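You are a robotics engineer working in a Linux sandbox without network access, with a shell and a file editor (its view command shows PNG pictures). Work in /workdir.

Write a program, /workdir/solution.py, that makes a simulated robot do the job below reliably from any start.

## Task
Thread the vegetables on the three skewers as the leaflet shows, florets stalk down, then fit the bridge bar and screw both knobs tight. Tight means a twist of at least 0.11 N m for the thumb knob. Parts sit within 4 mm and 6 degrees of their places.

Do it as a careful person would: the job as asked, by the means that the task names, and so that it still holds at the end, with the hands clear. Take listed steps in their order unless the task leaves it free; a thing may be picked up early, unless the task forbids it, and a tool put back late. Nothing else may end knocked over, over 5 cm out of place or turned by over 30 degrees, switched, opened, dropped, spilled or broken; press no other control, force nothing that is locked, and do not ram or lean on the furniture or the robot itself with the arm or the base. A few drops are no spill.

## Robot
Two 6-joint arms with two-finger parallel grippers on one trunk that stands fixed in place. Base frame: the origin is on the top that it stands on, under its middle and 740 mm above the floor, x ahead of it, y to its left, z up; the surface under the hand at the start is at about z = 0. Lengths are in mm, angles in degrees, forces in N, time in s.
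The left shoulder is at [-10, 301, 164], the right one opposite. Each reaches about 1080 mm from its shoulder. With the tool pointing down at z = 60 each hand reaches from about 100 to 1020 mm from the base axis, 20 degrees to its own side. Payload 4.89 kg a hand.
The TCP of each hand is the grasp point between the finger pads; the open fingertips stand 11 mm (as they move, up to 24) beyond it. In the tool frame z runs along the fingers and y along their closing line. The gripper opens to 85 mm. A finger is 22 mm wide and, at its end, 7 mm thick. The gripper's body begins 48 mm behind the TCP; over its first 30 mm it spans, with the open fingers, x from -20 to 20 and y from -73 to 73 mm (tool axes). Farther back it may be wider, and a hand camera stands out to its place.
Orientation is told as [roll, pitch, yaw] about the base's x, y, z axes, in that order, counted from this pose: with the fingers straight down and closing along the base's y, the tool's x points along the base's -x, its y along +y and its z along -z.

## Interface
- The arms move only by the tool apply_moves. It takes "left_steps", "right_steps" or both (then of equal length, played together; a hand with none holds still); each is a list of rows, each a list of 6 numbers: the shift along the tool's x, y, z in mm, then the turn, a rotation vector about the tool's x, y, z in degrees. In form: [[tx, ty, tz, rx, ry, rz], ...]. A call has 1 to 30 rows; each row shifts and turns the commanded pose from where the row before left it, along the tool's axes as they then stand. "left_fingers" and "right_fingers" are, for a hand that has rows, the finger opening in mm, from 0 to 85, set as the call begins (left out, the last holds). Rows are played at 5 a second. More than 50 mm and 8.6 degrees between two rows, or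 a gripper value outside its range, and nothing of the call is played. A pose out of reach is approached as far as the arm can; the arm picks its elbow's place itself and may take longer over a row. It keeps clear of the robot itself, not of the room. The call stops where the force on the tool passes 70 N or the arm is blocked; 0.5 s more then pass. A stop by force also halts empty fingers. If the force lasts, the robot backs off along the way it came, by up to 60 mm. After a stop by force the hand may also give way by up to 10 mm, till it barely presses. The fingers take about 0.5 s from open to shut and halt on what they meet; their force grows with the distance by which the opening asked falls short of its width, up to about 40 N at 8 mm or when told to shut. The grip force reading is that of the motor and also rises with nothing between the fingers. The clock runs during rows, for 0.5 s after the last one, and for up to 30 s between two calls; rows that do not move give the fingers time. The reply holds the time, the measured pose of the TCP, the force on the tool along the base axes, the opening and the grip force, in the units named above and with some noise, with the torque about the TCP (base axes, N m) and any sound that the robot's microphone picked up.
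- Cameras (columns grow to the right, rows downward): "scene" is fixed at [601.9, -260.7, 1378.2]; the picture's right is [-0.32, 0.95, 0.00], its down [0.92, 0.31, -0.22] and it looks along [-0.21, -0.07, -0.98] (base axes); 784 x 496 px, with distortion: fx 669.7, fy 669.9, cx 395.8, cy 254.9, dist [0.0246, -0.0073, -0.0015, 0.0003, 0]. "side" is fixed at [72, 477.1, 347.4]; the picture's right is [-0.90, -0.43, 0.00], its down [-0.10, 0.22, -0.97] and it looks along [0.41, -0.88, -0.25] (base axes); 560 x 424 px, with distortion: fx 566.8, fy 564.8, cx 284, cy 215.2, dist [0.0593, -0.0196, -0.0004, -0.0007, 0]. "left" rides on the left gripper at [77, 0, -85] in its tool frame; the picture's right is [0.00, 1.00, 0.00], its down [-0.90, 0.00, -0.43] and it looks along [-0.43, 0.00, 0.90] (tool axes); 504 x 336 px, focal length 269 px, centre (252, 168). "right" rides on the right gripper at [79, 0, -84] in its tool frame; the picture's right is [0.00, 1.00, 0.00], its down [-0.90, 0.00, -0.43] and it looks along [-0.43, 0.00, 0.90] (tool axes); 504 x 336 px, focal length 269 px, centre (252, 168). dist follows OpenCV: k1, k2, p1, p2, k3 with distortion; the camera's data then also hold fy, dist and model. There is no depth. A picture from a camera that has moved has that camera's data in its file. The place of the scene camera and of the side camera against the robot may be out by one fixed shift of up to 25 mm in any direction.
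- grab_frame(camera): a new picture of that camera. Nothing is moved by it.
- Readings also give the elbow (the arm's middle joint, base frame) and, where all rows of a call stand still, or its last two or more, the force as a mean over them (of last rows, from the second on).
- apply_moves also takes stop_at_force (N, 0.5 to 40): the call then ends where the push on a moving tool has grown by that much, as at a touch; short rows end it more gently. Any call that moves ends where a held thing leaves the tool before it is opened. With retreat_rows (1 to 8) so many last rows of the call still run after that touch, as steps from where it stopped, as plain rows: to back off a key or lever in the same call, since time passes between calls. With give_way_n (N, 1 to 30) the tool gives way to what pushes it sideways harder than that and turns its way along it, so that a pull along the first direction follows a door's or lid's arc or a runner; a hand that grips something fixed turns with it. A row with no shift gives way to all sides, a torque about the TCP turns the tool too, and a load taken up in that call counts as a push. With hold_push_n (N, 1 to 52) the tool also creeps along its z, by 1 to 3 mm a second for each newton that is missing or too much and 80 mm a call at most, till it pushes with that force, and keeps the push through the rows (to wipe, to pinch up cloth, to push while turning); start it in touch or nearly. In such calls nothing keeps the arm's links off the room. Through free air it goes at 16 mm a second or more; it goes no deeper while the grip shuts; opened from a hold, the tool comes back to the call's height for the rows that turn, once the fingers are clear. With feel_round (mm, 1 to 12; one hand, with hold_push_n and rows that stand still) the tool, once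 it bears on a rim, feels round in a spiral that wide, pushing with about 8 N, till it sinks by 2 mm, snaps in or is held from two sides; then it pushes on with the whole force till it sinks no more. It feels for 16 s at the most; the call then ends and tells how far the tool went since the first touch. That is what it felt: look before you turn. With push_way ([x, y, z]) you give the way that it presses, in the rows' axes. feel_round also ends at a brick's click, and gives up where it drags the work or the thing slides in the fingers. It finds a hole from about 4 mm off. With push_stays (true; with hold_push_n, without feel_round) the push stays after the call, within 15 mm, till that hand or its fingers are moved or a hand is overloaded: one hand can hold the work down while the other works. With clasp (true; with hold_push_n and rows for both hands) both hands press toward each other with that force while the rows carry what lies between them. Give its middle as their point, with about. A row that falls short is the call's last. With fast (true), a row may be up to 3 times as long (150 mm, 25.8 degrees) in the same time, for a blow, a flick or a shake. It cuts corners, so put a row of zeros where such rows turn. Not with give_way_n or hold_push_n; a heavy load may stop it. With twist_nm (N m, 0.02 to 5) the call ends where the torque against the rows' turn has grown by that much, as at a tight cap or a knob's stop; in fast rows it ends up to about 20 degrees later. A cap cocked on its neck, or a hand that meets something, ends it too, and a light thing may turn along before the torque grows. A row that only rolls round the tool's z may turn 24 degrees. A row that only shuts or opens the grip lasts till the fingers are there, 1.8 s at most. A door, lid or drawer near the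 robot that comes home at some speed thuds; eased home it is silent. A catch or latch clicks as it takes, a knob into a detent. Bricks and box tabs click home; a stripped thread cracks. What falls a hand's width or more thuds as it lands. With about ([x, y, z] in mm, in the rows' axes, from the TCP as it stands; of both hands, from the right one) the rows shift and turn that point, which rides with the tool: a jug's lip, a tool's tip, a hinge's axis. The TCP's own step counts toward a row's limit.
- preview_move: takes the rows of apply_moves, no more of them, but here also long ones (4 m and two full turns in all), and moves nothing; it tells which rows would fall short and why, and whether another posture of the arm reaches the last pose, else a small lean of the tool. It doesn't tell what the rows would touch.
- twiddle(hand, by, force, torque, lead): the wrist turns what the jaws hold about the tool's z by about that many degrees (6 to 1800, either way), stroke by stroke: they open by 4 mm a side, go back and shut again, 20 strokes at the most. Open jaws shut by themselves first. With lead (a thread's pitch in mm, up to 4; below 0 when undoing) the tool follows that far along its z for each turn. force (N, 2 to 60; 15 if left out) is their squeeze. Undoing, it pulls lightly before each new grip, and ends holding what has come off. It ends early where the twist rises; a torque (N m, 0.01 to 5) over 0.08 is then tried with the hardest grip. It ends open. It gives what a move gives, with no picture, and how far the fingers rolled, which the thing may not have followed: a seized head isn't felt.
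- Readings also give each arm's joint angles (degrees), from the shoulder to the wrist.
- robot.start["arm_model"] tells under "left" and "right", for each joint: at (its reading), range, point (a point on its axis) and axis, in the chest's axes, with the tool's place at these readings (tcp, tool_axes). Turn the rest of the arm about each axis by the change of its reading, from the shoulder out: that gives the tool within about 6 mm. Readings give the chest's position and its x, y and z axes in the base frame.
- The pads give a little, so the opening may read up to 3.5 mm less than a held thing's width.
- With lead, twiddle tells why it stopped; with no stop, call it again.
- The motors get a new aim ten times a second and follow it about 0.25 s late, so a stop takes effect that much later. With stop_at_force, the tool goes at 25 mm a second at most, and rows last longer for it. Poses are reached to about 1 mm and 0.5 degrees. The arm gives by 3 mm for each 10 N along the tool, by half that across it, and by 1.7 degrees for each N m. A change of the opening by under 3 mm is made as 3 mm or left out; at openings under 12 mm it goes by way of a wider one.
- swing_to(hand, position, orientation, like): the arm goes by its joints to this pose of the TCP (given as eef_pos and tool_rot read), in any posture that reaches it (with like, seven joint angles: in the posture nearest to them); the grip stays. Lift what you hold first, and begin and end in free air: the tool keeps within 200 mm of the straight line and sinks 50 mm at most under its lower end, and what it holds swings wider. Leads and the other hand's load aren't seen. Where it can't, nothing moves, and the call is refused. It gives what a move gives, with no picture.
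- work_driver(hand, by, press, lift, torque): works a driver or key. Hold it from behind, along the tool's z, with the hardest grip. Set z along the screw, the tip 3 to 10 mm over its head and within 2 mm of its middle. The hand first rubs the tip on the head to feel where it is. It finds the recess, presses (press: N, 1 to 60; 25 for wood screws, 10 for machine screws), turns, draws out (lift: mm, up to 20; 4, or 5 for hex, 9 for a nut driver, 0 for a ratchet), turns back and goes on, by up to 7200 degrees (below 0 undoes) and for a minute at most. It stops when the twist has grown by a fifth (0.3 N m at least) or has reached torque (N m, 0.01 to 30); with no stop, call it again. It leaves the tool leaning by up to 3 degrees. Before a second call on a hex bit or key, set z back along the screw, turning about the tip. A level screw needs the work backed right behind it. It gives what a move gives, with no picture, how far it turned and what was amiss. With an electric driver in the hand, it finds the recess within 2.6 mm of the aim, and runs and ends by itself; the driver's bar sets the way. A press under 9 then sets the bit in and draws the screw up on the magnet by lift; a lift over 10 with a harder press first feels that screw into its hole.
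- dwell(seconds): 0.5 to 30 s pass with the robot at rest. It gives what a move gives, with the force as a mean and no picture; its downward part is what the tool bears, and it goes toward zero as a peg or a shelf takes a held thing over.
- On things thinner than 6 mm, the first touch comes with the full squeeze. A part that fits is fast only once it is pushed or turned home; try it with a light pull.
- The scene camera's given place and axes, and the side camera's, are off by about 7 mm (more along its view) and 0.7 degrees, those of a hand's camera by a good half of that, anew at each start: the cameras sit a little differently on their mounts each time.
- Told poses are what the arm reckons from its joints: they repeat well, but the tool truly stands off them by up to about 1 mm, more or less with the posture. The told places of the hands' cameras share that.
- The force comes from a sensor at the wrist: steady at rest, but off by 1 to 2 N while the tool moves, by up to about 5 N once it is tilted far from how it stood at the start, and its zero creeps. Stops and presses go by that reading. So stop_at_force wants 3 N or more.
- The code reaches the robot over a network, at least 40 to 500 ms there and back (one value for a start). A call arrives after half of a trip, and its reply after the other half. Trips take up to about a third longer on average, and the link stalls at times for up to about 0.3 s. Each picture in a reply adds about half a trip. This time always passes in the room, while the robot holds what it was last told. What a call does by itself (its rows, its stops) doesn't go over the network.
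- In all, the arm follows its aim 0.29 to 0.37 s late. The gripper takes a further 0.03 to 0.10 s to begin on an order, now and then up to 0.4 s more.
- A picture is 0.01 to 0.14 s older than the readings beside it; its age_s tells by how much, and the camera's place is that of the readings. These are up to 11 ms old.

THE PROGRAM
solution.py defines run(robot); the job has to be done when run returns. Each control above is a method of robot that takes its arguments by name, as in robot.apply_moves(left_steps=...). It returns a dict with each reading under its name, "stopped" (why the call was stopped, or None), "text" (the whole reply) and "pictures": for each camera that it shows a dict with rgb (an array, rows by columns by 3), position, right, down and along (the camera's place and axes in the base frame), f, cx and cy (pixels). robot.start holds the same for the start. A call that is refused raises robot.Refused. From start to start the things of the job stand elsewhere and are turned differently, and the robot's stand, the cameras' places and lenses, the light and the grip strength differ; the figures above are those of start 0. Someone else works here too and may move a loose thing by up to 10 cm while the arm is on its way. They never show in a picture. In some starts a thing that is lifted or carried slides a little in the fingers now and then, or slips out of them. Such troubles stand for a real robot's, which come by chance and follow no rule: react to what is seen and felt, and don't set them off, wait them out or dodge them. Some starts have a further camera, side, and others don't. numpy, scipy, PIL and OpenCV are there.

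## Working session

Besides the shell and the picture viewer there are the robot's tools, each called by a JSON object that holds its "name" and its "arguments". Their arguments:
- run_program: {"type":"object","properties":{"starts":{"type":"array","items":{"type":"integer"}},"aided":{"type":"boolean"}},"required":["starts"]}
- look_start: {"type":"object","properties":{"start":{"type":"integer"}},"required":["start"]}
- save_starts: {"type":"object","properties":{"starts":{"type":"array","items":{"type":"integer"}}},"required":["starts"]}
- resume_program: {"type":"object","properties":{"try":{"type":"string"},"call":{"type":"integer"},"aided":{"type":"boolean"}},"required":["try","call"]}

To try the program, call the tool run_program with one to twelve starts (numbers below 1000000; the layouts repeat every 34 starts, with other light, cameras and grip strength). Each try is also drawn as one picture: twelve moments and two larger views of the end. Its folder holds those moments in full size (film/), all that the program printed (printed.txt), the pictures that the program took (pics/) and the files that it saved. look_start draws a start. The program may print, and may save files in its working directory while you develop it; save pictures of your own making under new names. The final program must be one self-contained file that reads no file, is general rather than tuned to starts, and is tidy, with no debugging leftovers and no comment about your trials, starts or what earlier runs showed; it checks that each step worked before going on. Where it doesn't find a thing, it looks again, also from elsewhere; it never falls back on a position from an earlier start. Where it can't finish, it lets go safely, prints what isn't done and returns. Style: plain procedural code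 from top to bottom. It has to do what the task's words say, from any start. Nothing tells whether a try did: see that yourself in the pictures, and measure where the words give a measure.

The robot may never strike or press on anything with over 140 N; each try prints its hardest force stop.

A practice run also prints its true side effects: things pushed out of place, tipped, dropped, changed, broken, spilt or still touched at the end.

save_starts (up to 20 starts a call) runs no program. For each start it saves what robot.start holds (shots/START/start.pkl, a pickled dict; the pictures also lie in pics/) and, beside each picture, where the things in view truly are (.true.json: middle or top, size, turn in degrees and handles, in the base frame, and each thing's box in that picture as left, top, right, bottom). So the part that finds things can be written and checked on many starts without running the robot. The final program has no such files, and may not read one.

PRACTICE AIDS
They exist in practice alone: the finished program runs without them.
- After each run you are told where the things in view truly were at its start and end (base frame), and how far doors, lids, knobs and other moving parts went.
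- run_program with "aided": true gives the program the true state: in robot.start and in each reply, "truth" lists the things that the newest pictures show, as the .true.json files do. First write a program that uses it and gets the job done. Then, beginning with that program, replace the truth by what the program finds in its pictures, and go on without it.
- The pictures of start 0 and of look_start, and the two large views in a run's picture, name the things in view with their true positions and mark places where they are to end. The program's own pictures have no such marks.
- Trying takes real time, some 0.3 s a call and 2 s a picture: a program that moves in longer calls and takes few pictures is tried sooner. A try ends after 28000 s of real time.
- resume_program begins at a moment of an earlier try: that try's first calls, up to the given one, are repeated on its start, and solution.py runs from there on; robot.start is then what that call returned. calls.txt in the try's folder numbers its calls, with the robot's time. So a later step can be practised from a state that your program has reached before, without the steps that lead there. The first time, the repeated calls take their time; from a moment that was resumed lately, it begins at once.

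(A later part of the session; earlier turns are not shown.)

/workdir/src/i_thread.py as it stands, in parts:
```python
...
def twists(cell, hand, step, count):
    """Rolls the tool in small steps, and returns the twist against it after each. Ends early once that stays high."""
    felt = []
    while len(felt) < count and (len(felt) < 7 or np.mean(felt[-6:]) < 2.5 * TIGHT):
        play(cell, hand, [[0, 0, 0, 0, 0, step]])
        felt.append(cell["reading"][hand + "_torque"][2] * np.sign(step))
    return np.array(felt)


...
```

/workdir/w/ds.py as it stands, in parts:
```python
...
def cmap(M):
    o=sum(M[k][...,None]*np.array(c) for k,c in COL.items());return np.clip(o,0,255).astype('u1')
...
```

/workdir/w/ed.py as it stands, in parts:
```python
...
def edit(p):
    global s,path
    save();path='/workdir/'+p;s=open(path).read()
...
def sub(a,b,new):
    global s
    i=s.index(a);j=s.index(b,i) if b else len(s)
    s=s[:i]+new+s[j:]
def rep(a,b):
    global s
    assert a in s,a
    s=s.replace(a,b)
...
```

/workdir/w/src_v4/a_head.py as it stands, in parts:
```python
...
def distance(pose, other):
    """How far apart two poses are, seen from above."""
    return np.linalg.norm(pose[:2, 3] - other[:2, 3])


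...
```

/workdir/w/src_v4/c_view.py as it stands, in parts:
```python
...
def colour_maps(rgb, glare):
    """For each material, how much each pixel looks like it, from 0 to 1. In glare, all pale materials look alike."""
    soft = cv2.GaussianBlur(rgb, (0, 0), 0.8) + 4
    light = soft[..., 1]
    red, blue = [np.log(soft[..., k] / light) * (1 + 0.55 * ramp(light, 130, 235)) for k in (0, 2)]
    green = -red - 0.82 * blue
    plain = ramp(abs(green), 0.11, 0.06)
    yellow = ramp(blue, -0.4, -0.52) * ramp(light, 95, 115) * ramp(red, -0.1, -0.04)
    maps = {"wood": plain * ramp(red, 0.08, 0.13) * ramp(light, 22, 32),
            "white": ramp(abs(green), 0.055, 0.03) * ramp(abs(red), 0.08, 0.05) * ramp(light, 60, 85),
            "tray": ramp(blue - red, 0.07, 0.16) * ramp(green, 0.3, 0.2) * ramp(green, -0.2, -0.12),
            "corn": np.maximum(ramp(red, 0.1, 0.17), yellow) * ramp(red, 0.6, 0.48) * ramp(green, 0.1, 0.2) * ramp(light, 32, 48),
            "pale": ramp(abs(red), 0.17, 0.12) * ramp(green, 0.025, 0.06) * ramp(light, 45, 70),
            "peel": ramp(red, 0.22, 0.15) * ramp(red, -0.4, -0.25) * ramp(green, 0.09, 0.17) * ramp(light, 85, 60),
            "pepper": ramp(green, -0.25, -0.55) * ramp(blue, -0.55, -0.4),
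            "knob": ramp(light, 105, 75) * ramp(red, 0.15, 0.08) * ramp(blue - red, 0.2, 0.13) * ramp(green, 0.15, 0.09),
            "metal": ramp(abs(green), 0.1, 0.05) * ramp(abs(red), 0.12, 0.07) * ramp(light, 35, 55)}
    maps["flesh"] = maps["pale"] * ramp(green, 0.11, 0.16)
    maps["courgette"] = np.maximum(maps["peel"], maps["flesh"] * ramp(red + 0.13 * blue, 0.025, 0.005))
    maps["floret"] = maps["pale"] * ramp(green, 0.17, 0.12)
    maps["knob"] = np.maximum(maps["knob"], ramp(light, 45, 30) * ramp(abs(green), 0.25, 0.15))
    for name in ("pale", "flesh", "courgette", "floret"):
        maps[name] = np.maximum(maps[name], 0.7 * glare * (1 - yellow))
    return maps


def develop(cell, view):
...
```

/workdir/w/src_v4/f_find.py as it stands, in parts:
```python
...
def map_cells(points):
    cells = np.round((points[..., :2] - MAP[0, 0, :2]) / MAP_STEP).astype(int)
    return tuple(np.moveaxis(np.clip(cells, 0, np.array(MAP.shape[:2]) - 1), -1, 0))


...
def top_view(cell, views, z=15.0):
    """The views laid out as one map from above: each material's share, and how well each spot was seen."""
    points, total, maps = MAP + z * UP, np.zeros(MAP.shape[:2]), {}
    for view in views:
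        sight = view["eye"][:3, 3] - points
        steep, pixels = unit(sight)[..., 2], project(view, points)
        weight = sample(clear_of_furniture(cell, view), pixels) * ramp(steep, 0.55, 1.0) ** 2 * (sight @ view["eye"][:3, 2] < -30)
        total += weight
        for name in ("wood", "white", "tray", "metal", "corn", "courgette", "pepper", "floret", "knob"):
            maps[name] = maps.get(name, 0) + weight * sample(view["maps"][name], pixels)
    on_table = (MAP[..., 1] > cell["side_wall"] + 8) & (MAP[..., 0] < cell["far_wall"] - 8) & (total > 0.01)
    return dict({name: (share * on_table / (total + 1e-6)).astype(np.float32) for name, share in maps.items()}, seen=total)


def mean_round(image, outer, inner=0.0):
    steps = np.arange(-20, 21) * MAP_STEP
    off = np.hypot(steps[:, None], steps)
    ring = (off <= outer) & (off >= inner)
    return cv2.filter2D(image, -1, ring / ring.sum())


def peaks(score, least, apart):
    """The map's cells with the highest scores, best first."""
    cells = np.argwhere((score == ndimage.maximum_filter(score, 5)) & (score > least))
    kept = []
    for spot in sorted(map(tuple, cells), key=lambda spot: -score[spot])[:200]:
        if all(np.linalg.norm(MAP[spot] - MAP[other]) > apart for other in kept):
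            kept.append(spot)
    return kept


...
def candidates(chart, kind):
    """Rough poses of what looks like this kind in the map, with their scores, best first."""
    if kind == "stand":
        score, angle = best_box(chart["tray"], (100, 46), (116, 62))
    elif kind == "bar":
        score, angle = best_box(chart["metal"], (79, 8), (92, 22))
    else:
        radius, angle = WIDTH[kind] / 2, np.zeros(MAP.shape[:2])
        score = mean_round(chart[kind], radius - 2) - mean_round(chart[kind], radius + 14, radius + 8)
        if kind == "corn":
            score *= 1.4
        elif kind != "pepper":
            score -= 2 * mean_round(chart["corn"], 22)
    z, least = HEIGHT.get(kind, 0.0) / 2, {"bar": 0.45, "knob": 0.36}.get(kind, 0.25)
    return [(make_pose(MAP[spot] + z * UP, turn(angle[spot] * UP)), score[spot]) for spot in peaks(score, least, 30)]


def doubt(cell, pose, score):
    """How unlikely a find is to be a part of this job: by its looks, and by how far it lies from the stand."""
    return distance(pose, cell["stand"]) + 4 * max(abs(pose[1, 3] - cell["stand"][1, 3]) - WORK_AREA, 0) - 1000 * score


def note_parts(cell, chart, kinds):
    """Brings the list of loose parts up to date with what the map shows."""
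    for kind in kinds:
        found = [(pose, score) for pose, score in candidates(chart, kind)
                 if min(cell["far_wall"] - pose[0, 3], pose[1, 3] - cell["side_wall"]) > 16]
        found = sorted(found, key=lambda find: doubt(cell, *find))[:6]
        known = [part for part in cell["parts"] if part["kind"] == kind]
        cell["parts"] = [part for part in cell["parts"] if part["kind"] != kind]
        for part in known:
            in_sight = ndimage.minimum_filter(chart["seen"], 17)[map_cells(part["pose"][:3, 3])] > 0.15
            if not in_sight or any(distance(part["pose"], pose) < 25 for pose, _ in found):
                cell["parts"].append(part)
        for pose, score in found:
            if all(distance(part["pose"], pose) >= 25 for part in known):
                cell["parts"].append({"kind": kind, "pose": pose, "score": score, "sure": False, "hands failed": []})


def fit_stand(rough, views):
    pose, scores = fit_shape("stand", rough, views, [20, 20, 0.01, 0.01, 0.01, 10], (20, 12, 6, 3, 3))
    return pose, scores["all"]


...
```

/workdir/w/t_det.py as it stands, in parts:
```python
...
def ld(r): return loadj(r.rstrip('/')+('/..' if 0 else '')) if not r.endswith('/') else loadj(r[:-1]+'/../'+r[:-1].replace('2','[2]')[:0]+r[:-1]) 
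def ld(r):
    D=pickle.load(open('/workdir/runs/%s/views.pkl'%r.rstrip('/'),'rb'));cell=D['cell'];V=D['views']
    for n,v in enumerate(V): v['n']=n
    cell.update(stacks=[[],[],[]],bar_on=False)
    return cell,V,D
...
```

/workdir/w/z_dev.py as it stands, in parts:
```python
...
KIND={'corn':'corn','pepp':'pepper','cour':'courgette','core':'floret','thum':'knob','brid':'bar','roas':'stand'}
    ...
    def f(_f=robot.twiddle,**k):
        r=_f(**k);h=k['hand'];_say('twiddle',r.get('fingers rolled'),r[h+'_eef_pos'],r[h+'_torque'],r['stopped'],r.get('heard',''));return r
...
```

View /workdir/w/a.png

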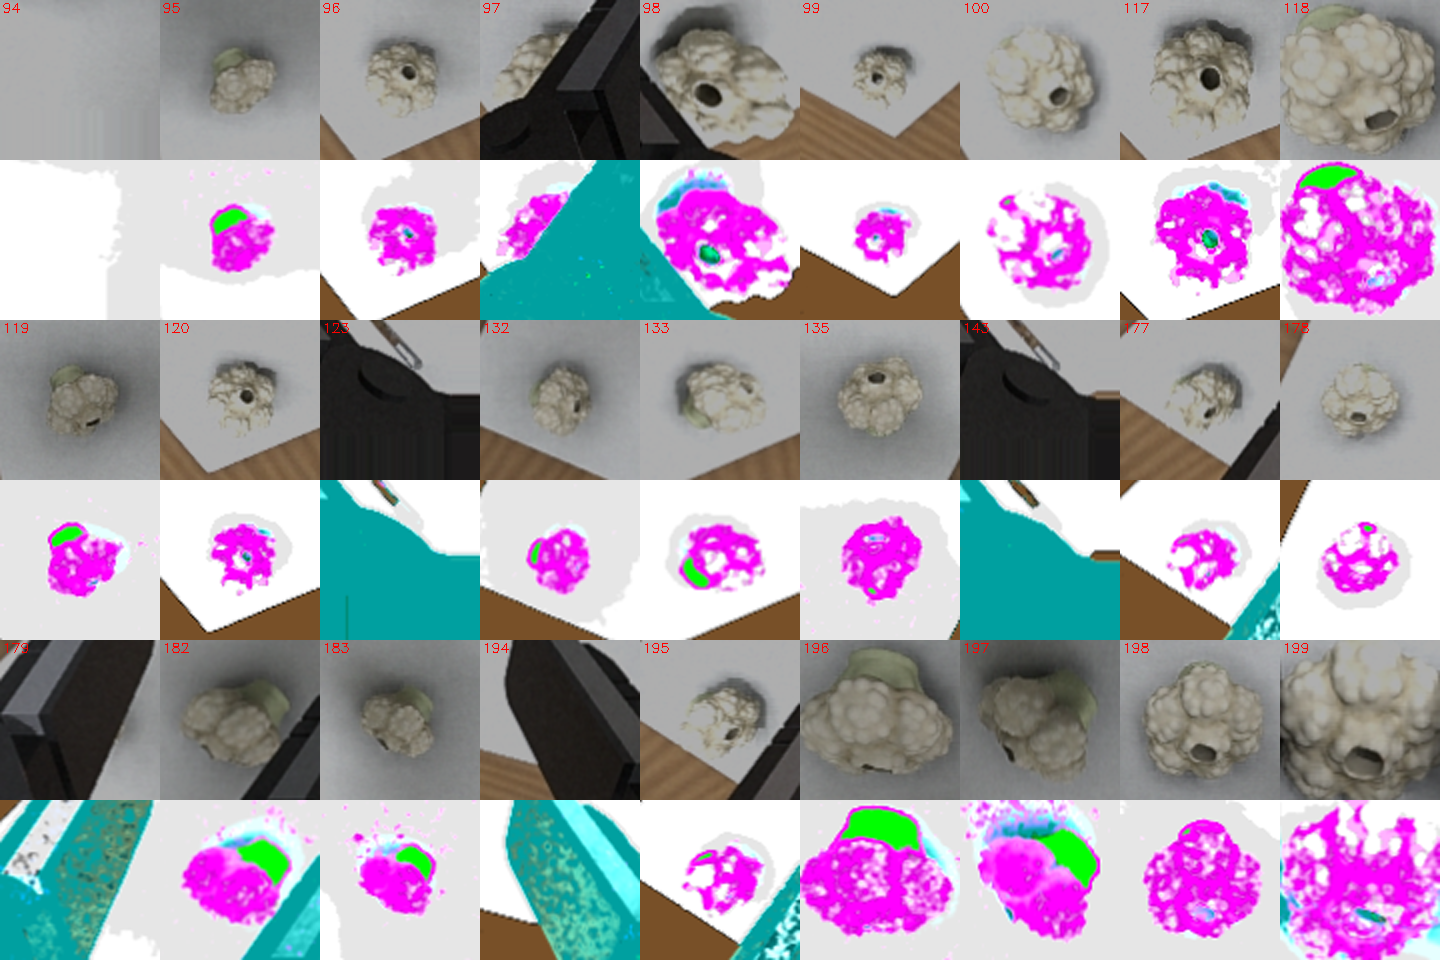

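```bash
cd /workdir/w && cat > t2.py <<'E'
from t_det import *
RUNS=['019_start2/','019_start32','019_start7','019_start24','019_start15','019_start22','016_start30','016_start13','014_start12','020_start14','020_start3','020_start5','021_start2']
for r in RUNS:
    cell,V,D=ld(r);sv=[v for v in V[:24] if v['tag']=='survey']
    for v in sv: develop(cell,v)
    ch=cell['chart']=top_view(cell,sv)
    T={tuple(t['centre']):t for v in sv for t in v['all'] or []}
    for k in ('floret','courgette'):
        tr=[np.array(c) for c,t in T.items() if KIND.get(t['name'][:4])==k];C=candidates(ch,k)
        good=[max([s for p,s in C if np.linalg.norm(p[:2,3]-c[:2])<15],default=0) for c in tr]
        bad=[(s,p) for p,s in C if all(np.linalg.norm(p[:2,3]-c[:2])>=15 for c in tr)]
        def what(p):
            t=min(T.values(),key=lambda t:np.linalg.norm(np.array(t['centre'][:2])-p[:2,3]))
            return KIND.get(t['name'][:4],'leaf')[:4] if np.linalg.norm(np.array(t['centre'][:2])-p[:2,3])<20 else '%d,%d'%tuple(p[:2,3]-cell['stand'][:2,3])
        print('%-12s %-9s %s | %d: %s'%(r,k,' '.join('%.2f'%g for g in good),len(bad),' '.join('%.2f(%s)'%(s,what(p)) for s,p in bad[:4])))
cell,V,D=ld('021_start2')
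for ns in ([95,96],[99,100],[119,120],range(125,137),range(173,184)):
    vs=[V[n] for n in ns]
    cell['stacks']=vs[0]['stacks']
    for v in vs: develop(cell,v)
    print(ns,[(p[:2,3].tolist(),round(float(s),2)) for p,s in candidates(top_view(cell,vs),'floret')][:5])
E
cd .. && python w/t2.py > w/o1.txt; cd w; cat > e1.py <<'E'
from ed import *
edit('src/c_view.py')
rep('''    for name in ("pale", "flesh", "courgette", "floret"):
        maps[name] = np.maximum(maps[name], 0.7 * glare * (1 - yellow))
''','''    maps["glare"] = 0.7 * glare * (1 - yellow)
    for name in ("pale", "flesh", "courgette", "floret"):
        maps[name] = np.maximum(maps[name], maps["glare"])
''')
edit('src/f_find.py')
rep('''for name in ("wood", "white", "tray",''','''for name in ("wood", "white", "glare", "tray",''')
rep('''def peaks(score''','''def round_spot(image, radius, surround=1.0):
    """For each cell, how well a disc of this radius stands out from its surround."""
    return mean_round(image, radius - 2) - surround * mean_round(image, radius + 14, radius + 8)


def peaks(score''')
sub('''        score = mean_round(chart[kind], radius - 2)''','''    z, least =''','''        if kind in ("courgette", "floret"):
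            score = round_spot(chart[kind] - chart["glare"], radius) + np.maximum(round_spot(chart["glare"], radius, 3.0), 0)
        else:
            score = round_spot(chart[kind], radius)
        if kind == "corn":
            score *= 1.4
        elif kind != "pepper":
            score -= 2 * mean_round(chart["corn"], 22)
''')
E
python e1.py; cd ..; python w/t2.py > w/o2.txt; cat w/o1.txt; echo; cat w/o2.txt
```

```text
019_start2/  floret    0.77 0.58 0.73 | 11: 0.66(cour) 0.61(cour) 0.37(-79,258) 0.37(-79,150)
019_start2/  courgette 0.75 0.54 0.62 | 9: 0.37(-82,258) 0.37(-79,150) 0.35(109,12) 0.33(-25,-188)
019_start32  floret    0.79 0.83 0.81 | 0: 
019_start32  courgette 0.98 0.92 0.96 | 0: 
019_start7   floret    0.81 0.73 0.90 | 8: 0.73(cour) 0.37(cour) 0.37(-175,192) 0.33(-190,291)
019_start7   courgette 0.62 0.88 0.77 | 6: 0.37(-175,192) 0.32(-190,291) 0.31(-46,321) 0.27(-55,210)
019_start24  floret    0.83 0.65 0.87 | 8: 0.71(cour) 0.49(-101,273) 0.45(-80,-164) 0.43(cour)
019_start24  courgette 0.76 0.99 0.76 | 6: 0.51(-101,273) 0.45(-77,-164) 0.40(-68,-275) 0.38(-98,174)
019_start15  floret    0.42 0.00 0.66 | 11: 0.65(cour) 0.50(cour) 0.43(-52,253) 0.40(67,-340)
019_start15  courgette 0.62 0.79 0.84 | 10: 0.43(-52,256) 0.40(67,-343) 0.36(-52,151) 0.34(49,-214)
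019_start22  floret    0.84 0.87 0.89 | 0: 
019_start22  courgette 0.99 0.98 0.99 | 0: 
016_start30  floret    0.69 0.84 0.87 | 8: 0.69(cour) 0.55(cour) 0.48(cour) 0.37(-94,266)
016_start30  courgette 0.80 0.66 0.77 | 5: 0.37(-91,266) 0.36(-97,158) 0.30(88,158) 0.27(97,-24)
016_start13  floret    0.85 0.90 0.91 | 10: 0.42(-92,836) 0.41(cour) 0.35(-92,911) 0.34(-122,299)
016_start13  courgette 0.89 0.76 0.97 | 7: 0.44(-92,836) 0.38(-92,911) 0.34(-128,299) 0.28(-11,836)
014_start12  floret    0.87 0.83 0.87 | 2: 0.29(cour) 0.29(cour)
014_start12  courgette 0.95 0.94 0.96 | 0: 
020_start14  floret    0.89 0.86 0.89 | 0: 
020_start14  courgette 0.95 0.94 0.98 | 0: 
020_start3   floret    0.63 0.87 0.70 | 1: 0.46(cour)
020_start3   courgette 0.93 0.99 0.99 | 0: 
020_start5   floret    0.82 0.89 0.83 | 7: 0.63(cour) 0.63(cour) 0.50(cour) 0.37(128,141)
020_start5   courgette 0.63 0.55 0.64 | 6: 0.36(-57,135) 0.36(131,138) 0.32(14,246) 0.32(flor)
021_start2   floret    0.78 0.59 0.73 | 10: 0.67(cour) 0.62(cour) 0.37(-79,148) 0.37(-79,256)
021_start2   courgette 0.75 0.53 0.62 | 8: 0.37(-79,148) 0.36(-79,256) 0.36(109,10) 0.33(-28,-190)
[95, 96] [([317.0, -384.0], 0.54), ([467.0, -309.0], 0.49), ([470.0, -411.0], 0.44), ([467.0, -348.0], 0.37), ([359.0, -420.0], 0.33)]
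[99, 100] [([284.0, -414.0], 0.38), ([284.0, -309.0], 0.37), ([395.0, -414.0], 0.32), ([359.0, -414.0], 0.29), ([308.0, -390.0], 0.28)]
[119, 120] [([317.0, -384.0], 0.57), ([404.0, -414.0], 0.36), ([461.0, -417.0], 0.32)]
range(125, 137) [([314.0, -384.0], 0.59), ([467.0, 33.0], 0.4), ([287.0, 132.0], 0.33), ([446.0, -366.0], 0.31), ([470.0, 87.0], 0.28)]
range(173, 184) [([317.0, -381.0], 0.47), ([467.0, -414.0], 0.37), ([467.0, 141.0], 0.34), ([467.0, 33.0], 0.33), ([467.0, -312.0], 0.3)]

019_start2/  floret    0.77 0.56 0.73 | 2: 0.66(cour) 0.61(cour)
019_start2/  courgette 0.75 0.47 0.62 | 0: 
019_start32  floret    0.79 0.83 0.81 | 0: 
019_start32  courgette 0.98 0.92 0.96 | 0: 
019_start7   floret    0.78 0.78 0.90 | 2: 0.73(cour) 0.30(cour)
019_start7   courgette 0.62 0.88 0.69 | 0: 
019_start24  floret    0.83 0.72 0.87 | 2: 0.71(cour) 0.30(cour)
019_start24  courgette 0.76 0.99 0.64 | 0: 
019_start15  floret    0.47 0.40 0.66 | 2: 0.65(cour) 0.50(cour)
019_start15  courgette 0.62 0.79 0.75 | 0: 
019_start22  floret    0.84 0.87 0.89 | 0: 
019_start22  courgette 0.99 0.98 0.99 | 0: 
016_start30  floret    0.66 0.84 0.87 | 3: 0.69(cour) 0.48(cour) 0.44(cour)
016_start30  courgette 0.80 0.66 0.68 | 0: 
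016_start13  floret    0.85 0.90 0.91 | 4: 0.42(-92,836) 0.35(-92,911) 0.33(cour) 0.27(-11,836)
016_start13  courgette 0.81 0.59 0.97 | 3: 0.44(-92,836) 0.38(-92,911) 0.28(-11,836)
014_start12  floret    0.87 0.83 0.87 | 2: 0.29(cour) 0.29(cour)
014_start12  courgette 0.95 0.94 0.96 | 0: 
020_start14  floret    0.89 0.86 0.89 | 0: 
020_start14  courgette 0.95 0.94 0.98 | 0: 
020_start3   floret    0.64 0.87 0.73 | 1: 0.46(cour)
020_start3   courgette 0.93 0.99 0.99 | 0: 
020_start5   floret    0.82 0.89 0.83 | 3: 0.63(cour) 0.63(cour) 0.33(cour)
020_start5   courgette 0.63 0.39 0.64 | 1: 0.32(flor)
021_start2   floret    0.78 0.55 0.72 | 2: 0.67(cour) 0.62(cour)
021_start2   courgette 0.75 0.45 0.62 | 0: 
[95, 96] [([317.0, -384.0], 0.66)]
[99, 100] [([317.0, -384.0], 0.53)]
[119, 120] [([317.0, -384.0], 0.7)]
range(125, 137) [([317.0, -384.0], 0.73)]
range(173, 184) [([317.0, -381.0], 0.64)]
```

```bash
cd /workdir && cat w/t_exam.py | head -50; cat > w/t3.py <<'E'
from t_det import *
RUNS=['019_start2/','019_start32','019_start7','019_start24','019_start15','019_start22','016_start30','016_start13','020_start14','020_start3','020_start5','021_start2']
for r in RUNS:
    cell,V,D=ld(r);sv=[v for v in V[:24] if v['tag']=='survey']
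    for v in sv: develop(cell,v)
    ch=cell['chart']=top_view(cell,sv)
    for v in sv: v['maps']['knob']=v['maps']['peel']
    peel=mean_round(top_view(cell,sv)['knob'],27)
    T={tuple(t['centre']):t for v in sv for t in v['all'] or []}
    print(r,{k:[round(float(peel[map_cells(np.array(c))]),2) for c,t in T.items() if KIND.get(t['name'][:4])==k] for k in ('floret','courgette')})
E
python w/t3.py
```

```text
from t_det import *
import time
def exam(cell,kind,c,views):
    near=[pose for pose,_ in candidates(top_view(cell,views),kind) if np.linalg.norm(pose[:2,3]-c[:2])<25]
    if not near: return None,0,{}
    pose,score=measure_part(kind,near[0],views)
    return pose,score,fit_shape(kind,pose,views,[.1]*6,(3,))[1]
if __name__=='__main__':
  for r in [RUNS[int(a)] for a in sys.argv[1:]]:
    cell,V,D=ld(r);print(r)
    for kind,c,t,ns in D['exam']:
        views=[V[n] for n in ns]
        if not views: print('  no views',kind,c);continue
        for v in views: develop(cell,v)
        if t: t=tthing([x for v in views for x in v['all']],kind,c) if tthing([x for v in views for x in v['all']],kind) else t
        for k in [kind]+({'courgette':['floret'],'floret':['courgette'],'corn':['courgette','floret']}.get(kind,[]) if t else []):
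            pose,score,sc=exam(cell,k,c,views);true=t is not None and k==kind
            if true: print('  T %-9s %.2f %s'%(k,score,fs(sc)),'tilt %d/%d'%(tilt(pose),t['tilt']) if pose is not None else '',(pose[:3,3]-t['centre']).round(1) if pose is not None else '',ns)
            elif score>.3: print('  F %-9s %.2f %s'%(k,score,fs(sc)),'tilt %d'%tilt(pose),kind if t else (c[:2]-cell['stand'][:2,3]).round(),ns)
        for v in views: [v.pop(k) for k in('maps','rgb','tone')]
019_start2/ {'floret': [0.01, 0.0, 0.0], 'courgette': [0.08, 0.05, 0.08]}
019_start32 {'floret': [0.01, 0.01, 0.01], 'courgette': [0.08, 0.1, 0.07]}
019_start7 {'floret': [0.0, 0.01, 0.0], 'courgette': [0.07, 0.06, 0.07]}
019_start24 {'floret': [0.0, 0.0, 0.0], 'courgette': [0.05, 0.07, 0.05]}
019_start15 {'floret': [0.0, 0.0, 0.0], 'courgette': [0.06, 0.04, 0.16]}
019_start22 {'floret': [0.0, 0.0, 0.0], 'courgette': [0.02, 0.09, 0.06]}
016_start30 {'floret': [0.01, 0.0, 0.01], 'courgette': [0.07, 0.03, 0.06]}
016_start13 {'floret': [0.0, 0.01, 0.0], 'courgette': [0.05, 0.05, 0.05]}
020_start14 {'floret': [0.0, 0.0, 0.0], 'courgette': [0.07, 0.09, 0.15]}
020_start3 {'floret': [0.0, 0.0, 0.0], 'courgette': [0.09, 0.07, 0.01]}
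020_start5 {'floret': [0.0, 0.0, 0.01], 'courgette': [0.06, 0.04, 0.08]}
021_start2 {'floret': [0.01, 0.0, 0.01], 'courgette': [0.08, 0.05, 0.08]}
```

```bash
cd /workdir && (python w/t_exam.py 0 1 2 > w/o1.txt & python w/t_exam.py 3 4 5 > w/o2.txt; wait); cat w/o1.txt w/o2.txt | grep -v "  T \(corn\|pepper\|knob\|bar\)" | cut -c1-130
```

```text
019_start2/
  F knob      0.50 a0.51 b0.53 tilt 78 [-79. 417.] [18, 19]
  F pepper    0.35 a0.35 b0.38 h0.27 tilt 80 [  2. 402.] [20, 21]
  T courgette 0.88 a0.83 b0.95 f0.69 h0.95 tilt 0/0 [-0.5  0.6  0. ] [22, 23]
  T courgette 0.78 a0.76 b0.81 f0.68 h0.91 tilt 0/0 [-0.5  0.1  0. ] [30, 31]
  T courgette 0.87 a0.83 b0.95 f0.70 h0.93 tilt 0/0 [-0.9  0.6  0. ] [36, 37]
  T floret    0.77 a0.61 b0.53 h1.00 tilt 0/0 [-0.5 -0.1  0. ] [48, 49]
  T floret    0.73 a0.60 b0.52 h0.99 tilt 0/0 [-0.8  0.1  0. ] [52, 53]
  T floret    0.70 a0.58 b0.50 h0.99 tilt 0/0 [-1.1  0.1  0. ] [54, 55]
019_start32
  F knob      0.46 a0.45 b0.47 tilt 79 [-76. 446.] [16, 17]
  F pepper    0.37 a0.33 b0.36 h0.28 tilt 82 [  5. 431.] [18, 19]
  T courgette 0.82 a0.80 b0.92 f0.68 h0.89 tilt 0/0 [0.6 0.7 0. ] [20, 21]
  T courgette 0.86 a0.80 b0.88 f0.71 h0.87 tilt 0/0 [ 0.   1.2 -0. ] [22, 23]
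  T courgette 0.83 a0.85 b0.90 f0.84 h0.78 tilt 20/23 [ 0.8  0.2 -0.2] [28, 29]
  T floret    0.75 a0.65 b0.59 h0.95 tilt 0/0 [0.5 0.3 0. ] [38, 39]
  T floret    0.78 a0.66 b0.60 h0.97 tilt 0/0 [0.2 0.6 0. ] [40, 41]
  T floret    0.73 a0.64 b0.59 h0.92 tilt 0/0 [-0.1  1.1  0. ] [42, 43]
019_start7
  F knob      0.42 a0.44 b0.46 tilt 81 [ 23. 610.] [18, 19]
  F knob      0.46 a0.43 b0.45 tilt 99 [-70. 442.] [20, 21]
  F pepper    0.35 a0.33 b0.36 h0.29 tilt 81 [  8. 430.] [22, 23]
  T courgette 0.89 a0.84 b0.86 f0.82 h0.95 tilt 0/0 [ 0.2 -0.3  0. ] [32, 33]
  T courgette 0.84 a0.81 b0.90 f0.69 h0.93 tilt 0/0 [0.7 0.3 0. ] [40, 41]
  T courgette 0.86 a0.82 b0.92 f0.69 h0.96 tilt 0/0 [0.6 0.2 0. ] [44, 45]
  T floret    0.76 a0.62 b0.59 h0.79 tilt 0/0 [ 1.2  0.1 -0. ] [56, 57]
  T floret    0.73 a0.54 b0.51 h0.76 tilt 0/0 [ 2.1  0.4 -0. ] [58, 59]
  T floret    0.75 a0.59 b0.54 h0.85 tilt 0/0 [ 1.8  0.4 -0. ] [62, 63]
019_start24
  F pepper    0.36 a0.32 b0.36 h0.17 tilt 90 [ -8. 426.] [18, 19]
  T courgette 0.86 a0.79 b0.95 f0.60 h0.97 tilt 0/0 [-0.4 -0.4  0. ] [24, 25]
  T courgette 0.80 a0.73 b0.86 f0.54 h0.97 tilt 0/0 [-0.   0.1  0. ] [26, 27]
  T courgette 0.77 a0.77 b0.87 f0.69 h0.78 tilt 12/13 [-0.1  0.5  1.4] [34, 35]
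  T floret    0.68 a0.58 b0.53 h0.85 tilt 0/0 [ 0.1 -0.4  0. ] [46, 47]
  T floret    0.70 a0.59 b0.54 h0.86 tilt 0/0 [-0.6 -0.4  0. ] [52, 53]
  T floret    0.67 a0.55 b0.49 h0.91 tilt 0/0 [-0.4  0.5  0. ] [56, 57]
019_start15
  F knob      0.45 a0.40 b0.42 tilt 16 [ 29. 541.] [16, 17]
  F pepper    0.34 a0.43 b0.53 h0.15 tilt 67 [ 29. 403.] [18, 19]
  T courgette 0.85 a0.80 b0.89 f0.72 h0.82 tilt 0/0 [ 0.1 -0.3 -0. ] [24, 25]
  F floret    0.47 a0.52 b0.58 h0.36 tilt 20 courgette [24, 25]
  T courgette 0.90 a0.87 b0.93 f0.81 h0.93 tilt 0/0 [-0.   0.4 -0. ] [28, 29]
  T courgette 0.83 a0.83 b0.94 f0.74 h0.82 tilt 15/17 [0.3 0.1 0.8] [32, 33]
  T floret    0.00    [46, 47]
  T floret    0.72 a0.56 b0.47 h0.96 tilt 0/0 [ 0.4 -0.7 -0. ] [52, 53]
  T floret    0.62 a0.52 b0.48 h0.73 tilt 0/0 [1.3 0.6 0. ] [62, 63]
  F bar       0.37 a0.42 f0.47 h0.27 tilt 12 [  26. -416.] [64, 65]
019_start22
  F knob      0.46 a0.43 b0.45 tilt 87 [-93. 448.] [18, 19]
  F pepper    0.34 a0.33 b0.37 h0.14 tilt 80 [-15. 436.] [20, 21]
  T courgette 0.84 a0.78 b0.87 f0.67 h0.92 tilt 0/0 [ 0.6 -0.   0. ] [26, 27]
  T courgette 0.73 a0.69 b0.84 f0.50 h0.84 tilt 0/0 [0.1 1.2 0. ] [32, 33]
  T courgette 0.75 a0.69 b0.76 f0.57 h0.91 tilt 0/0 [-0.1  0.4  0. ] [42, 43]
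  T floret    0.71 a0.66 b0.64 h0.84 tilt 0/0 [0.5 0.4 0. ] [44, 45]
  T floret    0.63 a0.56 b0.51 h0.83 tilt 0/0 [0.7 0.8 0. ] [50, 51]
  T floret    0.71 a0.60 b0.55 h0.86 tilt 0/0 [0.5 0.8 0. ] [52, 53]
```

```bash
cd /workdir && cat > w/t1.py <<'E'
from t_exam import *
cell,V,D=ld('019_start15')
for kind,c,t,ns in D['exam']:
    if ns==[46,47]: break
print(kind,c,t)
views=[V[n] for n in ns]
for v in views: develop(cell,v)
print([ (x['name'],x['centre']) for v in views for x in v['all'] if x['name'].startswith('core')])
ch=top_view(cell,views)
print([(p[:2,3].tolist(),round(float(s),2)) for p,s in candidates(ch,'floret')])
m=map_cells(np.array(c));print({k:round(float(mean_round(ch[k],18)[m]),2) for k in ch},{k:round(float(mean_round(ch[k],34,28)[m]),2) for k in ch})
cv2.imwrite('w/a.png',np.vstack([np.hstack([bgr(v) for v in views]),np.hstack([cmap(v['maps']) for v in views])]))
E
python w/t1.py
```

```text
floret [ 302. -308.   24.] {'name': 'cored floret', 'centre': [302.0, -308.0, 24.0], 'size': [41.0, 39.0, 32.0], 'yaw': -35.0, 'tilt': 0, 'foot_top_z': [8.0, 40.0]}
[('cored floret', [420.0, -352.0, 24.0]), ('cored floret', [272.0, -361.0, 24.0]), ('cored floret', [605.0, -474.0, 16.0]), ('cored floret', [420.0, -352.0, 24.0]), ('cored floret', [272.0, -361.0, 24.0]), ('cored floret', [605.0, -474.0, 16.0])]
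[([278.0, -369.0], 0.6), ([425.0, -360.0], 0.45), ([224.0, -384.0], 0.33), ([380.0, -330.0], 0.29)]
{'wood': 0.0, 'white': 1.0, 'glare': -0.0, 'tray': 0.0, 'metal': 1.0, 'corn': 0.0, 'courgette': 0.0, 'pepper': -0.0, 'floret': 0.0, 'knob': 0.0, 'seen': 1.32} {'wood': 0.15, 'white': 0.83, 'glare': 0.0, 'tray': 0.0, 'metal': 0.84, 'corn': -0.0, 'courgette': 0.0, 'pepper': 0.0, 'floret': 0.0, 'knob': 0.02, 'seen': 1.28}
```

View /workdir/w/a.png

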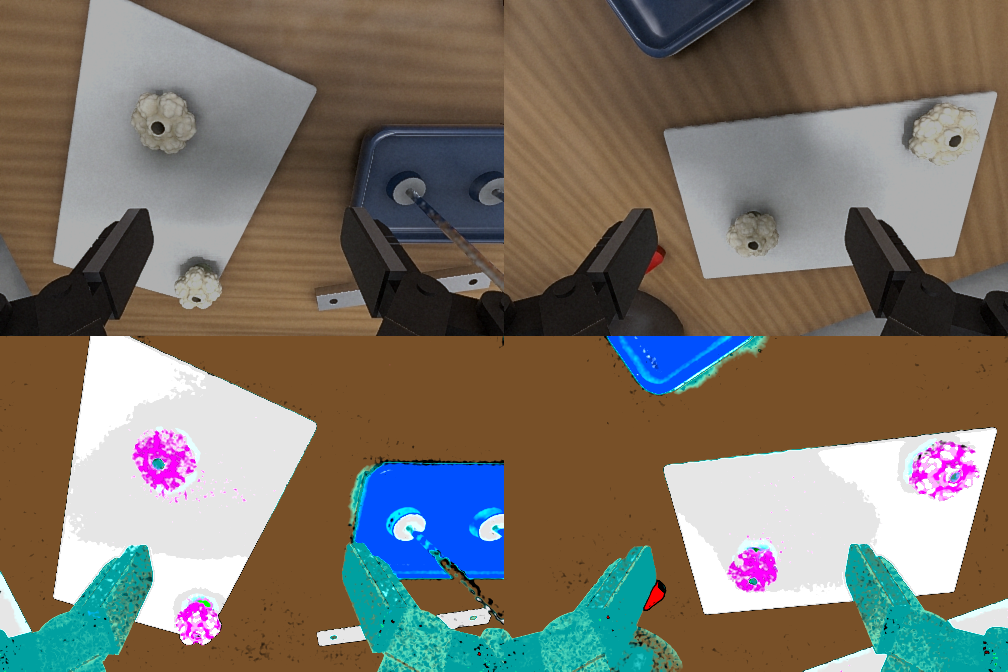

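```bash
cd /workdir/w && cat > e1.py <<'E'
from ed import *
edit('src/f_find.py')
sub('''def note_parts(''','''def fit_stand(''','''def still_there(part, found, in_sight):
    """Whether a noted part is neither gone nor outdone by a much plainer find at its place."""
    scores = [score for pose, score in found if distance(part["pose"], pose) < 25]
    if not scores:
        return not in_sight[map_cells(part["pose"][:3, 3])]
    return part["sure"] or max(scores) < part["score"] + 0.15


def note_parts(cell, chart, kinds):
    """Brings the list of loose parts up to date with what the map shows."""
    in_sight = ndimage.minimum_filter(chart["seen"], 17) > 0.15
    for kind in kinds:
        found = [(pose, score) for pose, score in candidates(chart, kind)
                 if min(cell["far_wall"] - pose[0, 3], pose[1, 3] - cell["side_wall"]) > 16]
        found = sorted(found, key=lambda find: doubt(cell, *find))[:6]
        cell["parts"] = [part for part in cell["parts"] if part["kind"] != kind or still_there(part, found, in_sight)]
        for pose, score in found:
            if all(part["kind"] != kind or distance(part["pose"], pose) >= 25 for part in cell["parts"]):
                cell["parts"].append({"kind": kind, "pose": pose, "score": score, "sure": False, "hands failed": []})


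''')
edit('src/i_thread.py')
rep("(len(felt) < 7 or np.mean","(len(felt) < 14 or np.mean")
E
python e1.py; cd ..; sh w/build.sh
```

```text
1740 solution.py
```

{"name": "run_program", "arguments": {"starts": [0,10,1,23], "aided": true}}

```text
start 0: the program ran to its end; ended at 1655 s after 860 calls; force stops 0; side effects: none; picture: runs/030_start0/film.png
truly, at the start (base frame, mm): roasting stand middle [353.0, -418.0, 62.0], turned -101.0 degrees; corn cob round middle [191.0, -154.0, 11.0], turned -45.0 degrees; pepper square middle [163.0, -565.0, 6.0], turned -178.0 degrees; courgette round middle [185.0, -373.0, 10.0], turned 91.0 degrees; cored floret middle [197.0, -740.0, 16.0], turned -20.0 degrees; courgette round middle [186.0, -502.0, 10.0], turned 117.0 degrees; cored floret middle [423.0, -723.0, 24.0], turned -89.0 degrees; corn cob round middle [559.0, -155.0, 11.0], turned 48.0 degrees; pepper square middle [154.0, -639.0, 6.0], turned -85.0 degrees; pepper square middle [331.0, -638.0, 14.0], turned 167.0 degrees; courgette round middle [424.0, -185.0, 18.0], turned 10.0 degrees; cored floret middle [487.0, -698.0, 24.0], turned 1.0 degrees; corn cob round middle [423.0, -38.0, 11.0], turned 71.0 degrees; bridge bar middle [480.0, -443.0, 5.0], turned -94.0 degrees; thumb knob middle [160.0, -322.0, 9.0], turned 91.0 degrees; thumb knob middle [248.0, -325.0, 9.0], turned -152.0 degrees
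truly, at the end (base frame, mm): roasting stand middle [351.0, -415.0, 62.0], turned -101.0 degrees; corn cob round middle [352.0, -415.0, 79.0], turned 46.0 degrees; pepper square middle [338.0, -480.0, 22.0], turned -102.0 degrees; courgette round middle [352.0, -415.0, 26.0], turned 161.0 degrees; cored floret middle [363.0, -351.0, 86.0], turned 49.0 degrees; courgette round middle [339.0, -480.0, 38.0], turned 17.0 degrees; cored floret middle [338.0, -479.0, 64.0], turned 71.0 degrees; corn cob round middle [363.0, -350.0, 27.0], turned -7.0 degrees; pepper square middle [350.0, -415.0, 96.0], turned -102.0 degrees; pepper square middle [365.0, -349.0, 44.0], turned -12.0 degrees; courgette round middle [365.0, -350.0, 60.0], turned 80.0 degrees; cored floret middle [351.0, -415.0, 52.0], turned -51.0 degrees; corn cob round middle [338.0, -480.0, 91.0], turned 158.0 degrees; bridge bar middle [351.0, -415.0, 107.0], turned 79.0 degrees; thumb knob middle [338.0, -480.0, 120.0], turned -166.0 degrees; thumb knob middle [364.0, -350.0, 120.0], turned 4.0 degrees
Done: all threaded, the bar is on and both knobs are tight.
real 3402 s cpu 57 s

start 10: the program ran to its end; ended at 1429 s after 774 calls; force stops 0; side effects: none; picture: runs/030_start10/film.png
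truly, at the start (base frame, mm): roasting stand middle [385.0, -553.0, 62.0], turned 90.0 degrees; corn cob round middle [328.0, -392.0, 19.0], turned -132.0 degrees; pepper square middle [296.0, -727.0, 14.0], turned -90.0 degrees; courgette round middle [124.0, -262.0, 10.0], turned -150.0 degrees; cored floret middle [186.0, -495.0, 16.0], turned -92.0 degrees; courgette round middle [537.0, -170.0, 10.0], turned 97.0 degrees; cored floret middle [113.0, -785.0, 16.0], turned -115.0 degrees; corn cob round middle [257.0, -451.0, 11.0], turned -168.0 degrees; pepper square middle [655.0, -773.0, 6.0], turned -10.0 degrees; pepper square middle [291.0, -882.0, 6.0], turned -155.0 degrees; courgette round middle [316.0, -273.0, 18.0], turned 10.0 degrees; cored floret middle [186.0, -840.0, 16.0], turned 22.0 degrees; corn cob round middle [357.0, -187.0, 11.0], turned 132.0 degrees; bridge bar middle [471.0, -550.0, 5.0], turned -93.0 degrees; thumb knob middle [202.0, -608.0, 9.0], turned 66.0 degrees; thumb knob middle [256.0, -631.0, 9.0], turned -57.0 degrees
truly, at the end (base frame, mm): roasting stand middle [384.0, -550.0, 62.0], turned 90.0 degrees; corn cob round middle [384.0, -483.0, 27.0], turned 159.0 degrees; pepper square middle [384.0, -615.0, 22.0], turned -91.0 degrees; courgette round middle [383.0, -615.0, 38.0], turned 120.0 degrees; cored floret middle [385.0, -550.0, 52.0], turned 166.0 degrees; courgette round middle [384.0, -549.0, 26.0], turned 16.0 degrees; cored floret middle [385.0, -484.0, 86.0], turned 2.0 degrees; corn cob round middle [385.0, -549.0, 79.0], turned 105.0 degrees; pepper square middle [385.0, -549.0, 96.0], turned 179.0 degrees; pepper square middle [384.0, -483.0, 44.0], turned -91.0 degrees; courgette round middle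 [385.0, -484.0, 60.0], turned 96.0 degrees; cored floret middle [385.0, -615.0, 64.0], turned -6.0 degrees; corn cob round middle [384.0, -616.0, 91.0], turned -121.0 degrees; bridge bar middle [384.0, -549.0, 107.0], turned -90.0 degrees; thumb knob middle [384.0, -616.0, 120.0], turned 134.0 degrees; thumb knob middle [384.0, -484.0, 120.0], turned 137.0 degrees
Done: all threaded, the bar is on and both knobs are tight.
real 2789 s cpu 83 s

start 1: the program ran to its end; ended at 2002 s after 1139 calls; force stops 0; side effects: none; picture: runs/030_start1/film.png
truly, at the start (base frame, mm): roasting stand middle [361.0, -169.0, 62.0], turned -88.0 degrees; corn cob round middle [162.0, -53.0, 11.0], turned -95.0 degrees; pepper square middle [156.0, -260.0, 6.0], turned 37.0 degrees; courgette round middle [439.0, 77.0, 18.0], turned 124.0 degrees; cored floret middle [245.0, -207.0, 16.0], turned -128.0 degrees; courgette round middle [224.0, -127.0, 10.0], turned 131.0 degrees; cored floret middle [439.0, -434.0, 24.0], turned 95.0 degrees; corn cob round middle [445.0, 226.0, 11.0], turned 177.0 degrees; pepper square middle [256.0, -427.0, 14.0], turned 178.0 degrees; pepper square middle [203.0, -341.0, 6.0], turned 9.0 degrees; courgette round middle [463.0, -36.0, 17.0], turned -24.0 degrees; cored floret middle [566.0, -439.0, 16.0], turned -9.0 degrees; corn cob round middle [305.0, 201.0, 11.0], turned -14.0 degrees; bridge bar middle [477.0, -125.0, 5.0], turned -93.0 degrees; thumb knob middle [158.0, 13.0, 9.0], turned 50.0 degrees; thumb knob middle [205.0, -415.0, 9.0], turned -102.0 degrees
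truly, at the end (base frame, mm): roasting stand middle [360.0, -168.0, 62.0], turned -88.0 degrees; corn cob round middle [357.0, -101.0, 27.0], turned -1.0 degrees; pepper square middle [363.0, -234.0, 22.0], turned 91.0 degrees; courgette round middle [358.0, -102.0, 60.0], turned -173.0 degrees; cored floret middle [361.0, -167.0, 52.0], turned -5.0 degrees; courgette round middle [364.0, -234.0, 38.0], turned 49.0 degrees; cored floret middle [363.0, -233.0, 64.0], turned -46.0 degrees; corn cob round middle [364.0, -234.0, 91.0], turned 89.0 degrees; pepper square middle [359.0, -168.0, 96.0], turned 94.0 degrees; pepper square middle [358.0, -101.0, 44.0], turned 91.0 degrees; courgette round middle [360.0, -168.0, 26.0], turned 62.0 degrees; cored floret middle [358.0, -102.0, 86.0], turned 86.0 degrees; corn cob round middle [359.0, -168.0, 79.0], turned 69.0 degrees; bridge bar middle [360.0, -167.0, 107.0], turned -88.0 degrees; thumb knob middle [75.0, 17.0, 9.0], turned 55.0 degrees; thumb knob middle [357.0, -102.0, 120.0], turned 21.0 degrees
Not done: right knob
real 2859 s cpu 143 s

start 23: the program ran to its end; ended at 1424 s after 921 calls; force stops 0; side effects: none; picture: runs/030_start23/film.png
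truly, at the start (base frame, mm): roasting stand middle [360.0, -144.0, 62.0], turned -90.0 degrees; corn cob round middle [220.0, 169.0, 11.0], turned -6.0 degrees; pepper square middle [250.0, -131.0, 6.0], turned -171.0 degrees; courgette round middle [267.0, 51.0, 18.0], turned -152.0 degrees; cored floret middle [222.0, -432.0, 16.0], turned -86.0 degrees; courgette round middle [452.0, 114.0, 18.0], turned 66.0 degrees; cored floret middle [302.0, -371.0, 24.0], turned -11.0 degrees; corn cob round middle [142.0, -51.0, 11.0], turned 111.0 degrees; pepper square middle [367.0, -315.0, 14.0], turned -24.0 degrees; pepper square middle [440.0, -324.0, 14.0], turned -69.0 degrees; courgette round middle [222.0, -18.0, 14.0], turned -51.0 degrees; cored floret middle [499.0, -91.0, 16.0], turned -81.0 degrees; corn cob round middle [365.0, 161.0, 15.0], turned -49.0 degrees; bridge bar middle [443.0, -193.0, 5.0], turned -92.0 degrees; thumb knob middle [264.0, -236.0, 9.0], turned 7.0 degrees; thumb knob middle [147.0, -326.0, 9.0], turned 112.0 degrees
truly, at the end (base frame, mm): roasting stand middle [360.0, -144.0, 62.0], turned -90.0 degrees; corn cob round middle [360.0, -211.0, 91.0], turned -90.0 degrees; pepper square middle [360.0, -210.0, 22.0], turned 179.0 degrees; courgette round middle [359.0, -211.0, 38.0], turned -73.0 degrees; cored floret middle [361.0, -78.0, 86.0], turned 176.0 degrees; courgette round middle [361.0, -144.0, 26.0], turned 160.0 degrees; cored floret middle [360.0, -211.0, 64.0], turned -139.0 degrees; corn cob round middle [361.0, -145.0, 79.0], turned -159.0 degrees; pepper square middle [361.0, -144.0, 96.0], turned 180.0 degrees; pepper square middle [360.0, -78.0, 44.0], turned -2.0 degrees; courgette round middle [360.0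, -78.0, 60.0], turned 69.0 degrees; cored floret middle [360.0, -144.0, 52.0], turned 10.0 degrees; corn cob round middle [361.0, -78.0, 27.0], turned 54.0 degrees; bridge bar middle [418.0, -192.0, 11.0], turned -91.0 degrees; thumb knob middle [264.0, -236.0, 9.0], turned 7.0 degrees; thumb knob middle [147.0, -326.0, 9.0], turned 112.0 degrees
Not done: bridge bar, left knob, right knob
real 1250 s cpu 113 s
```

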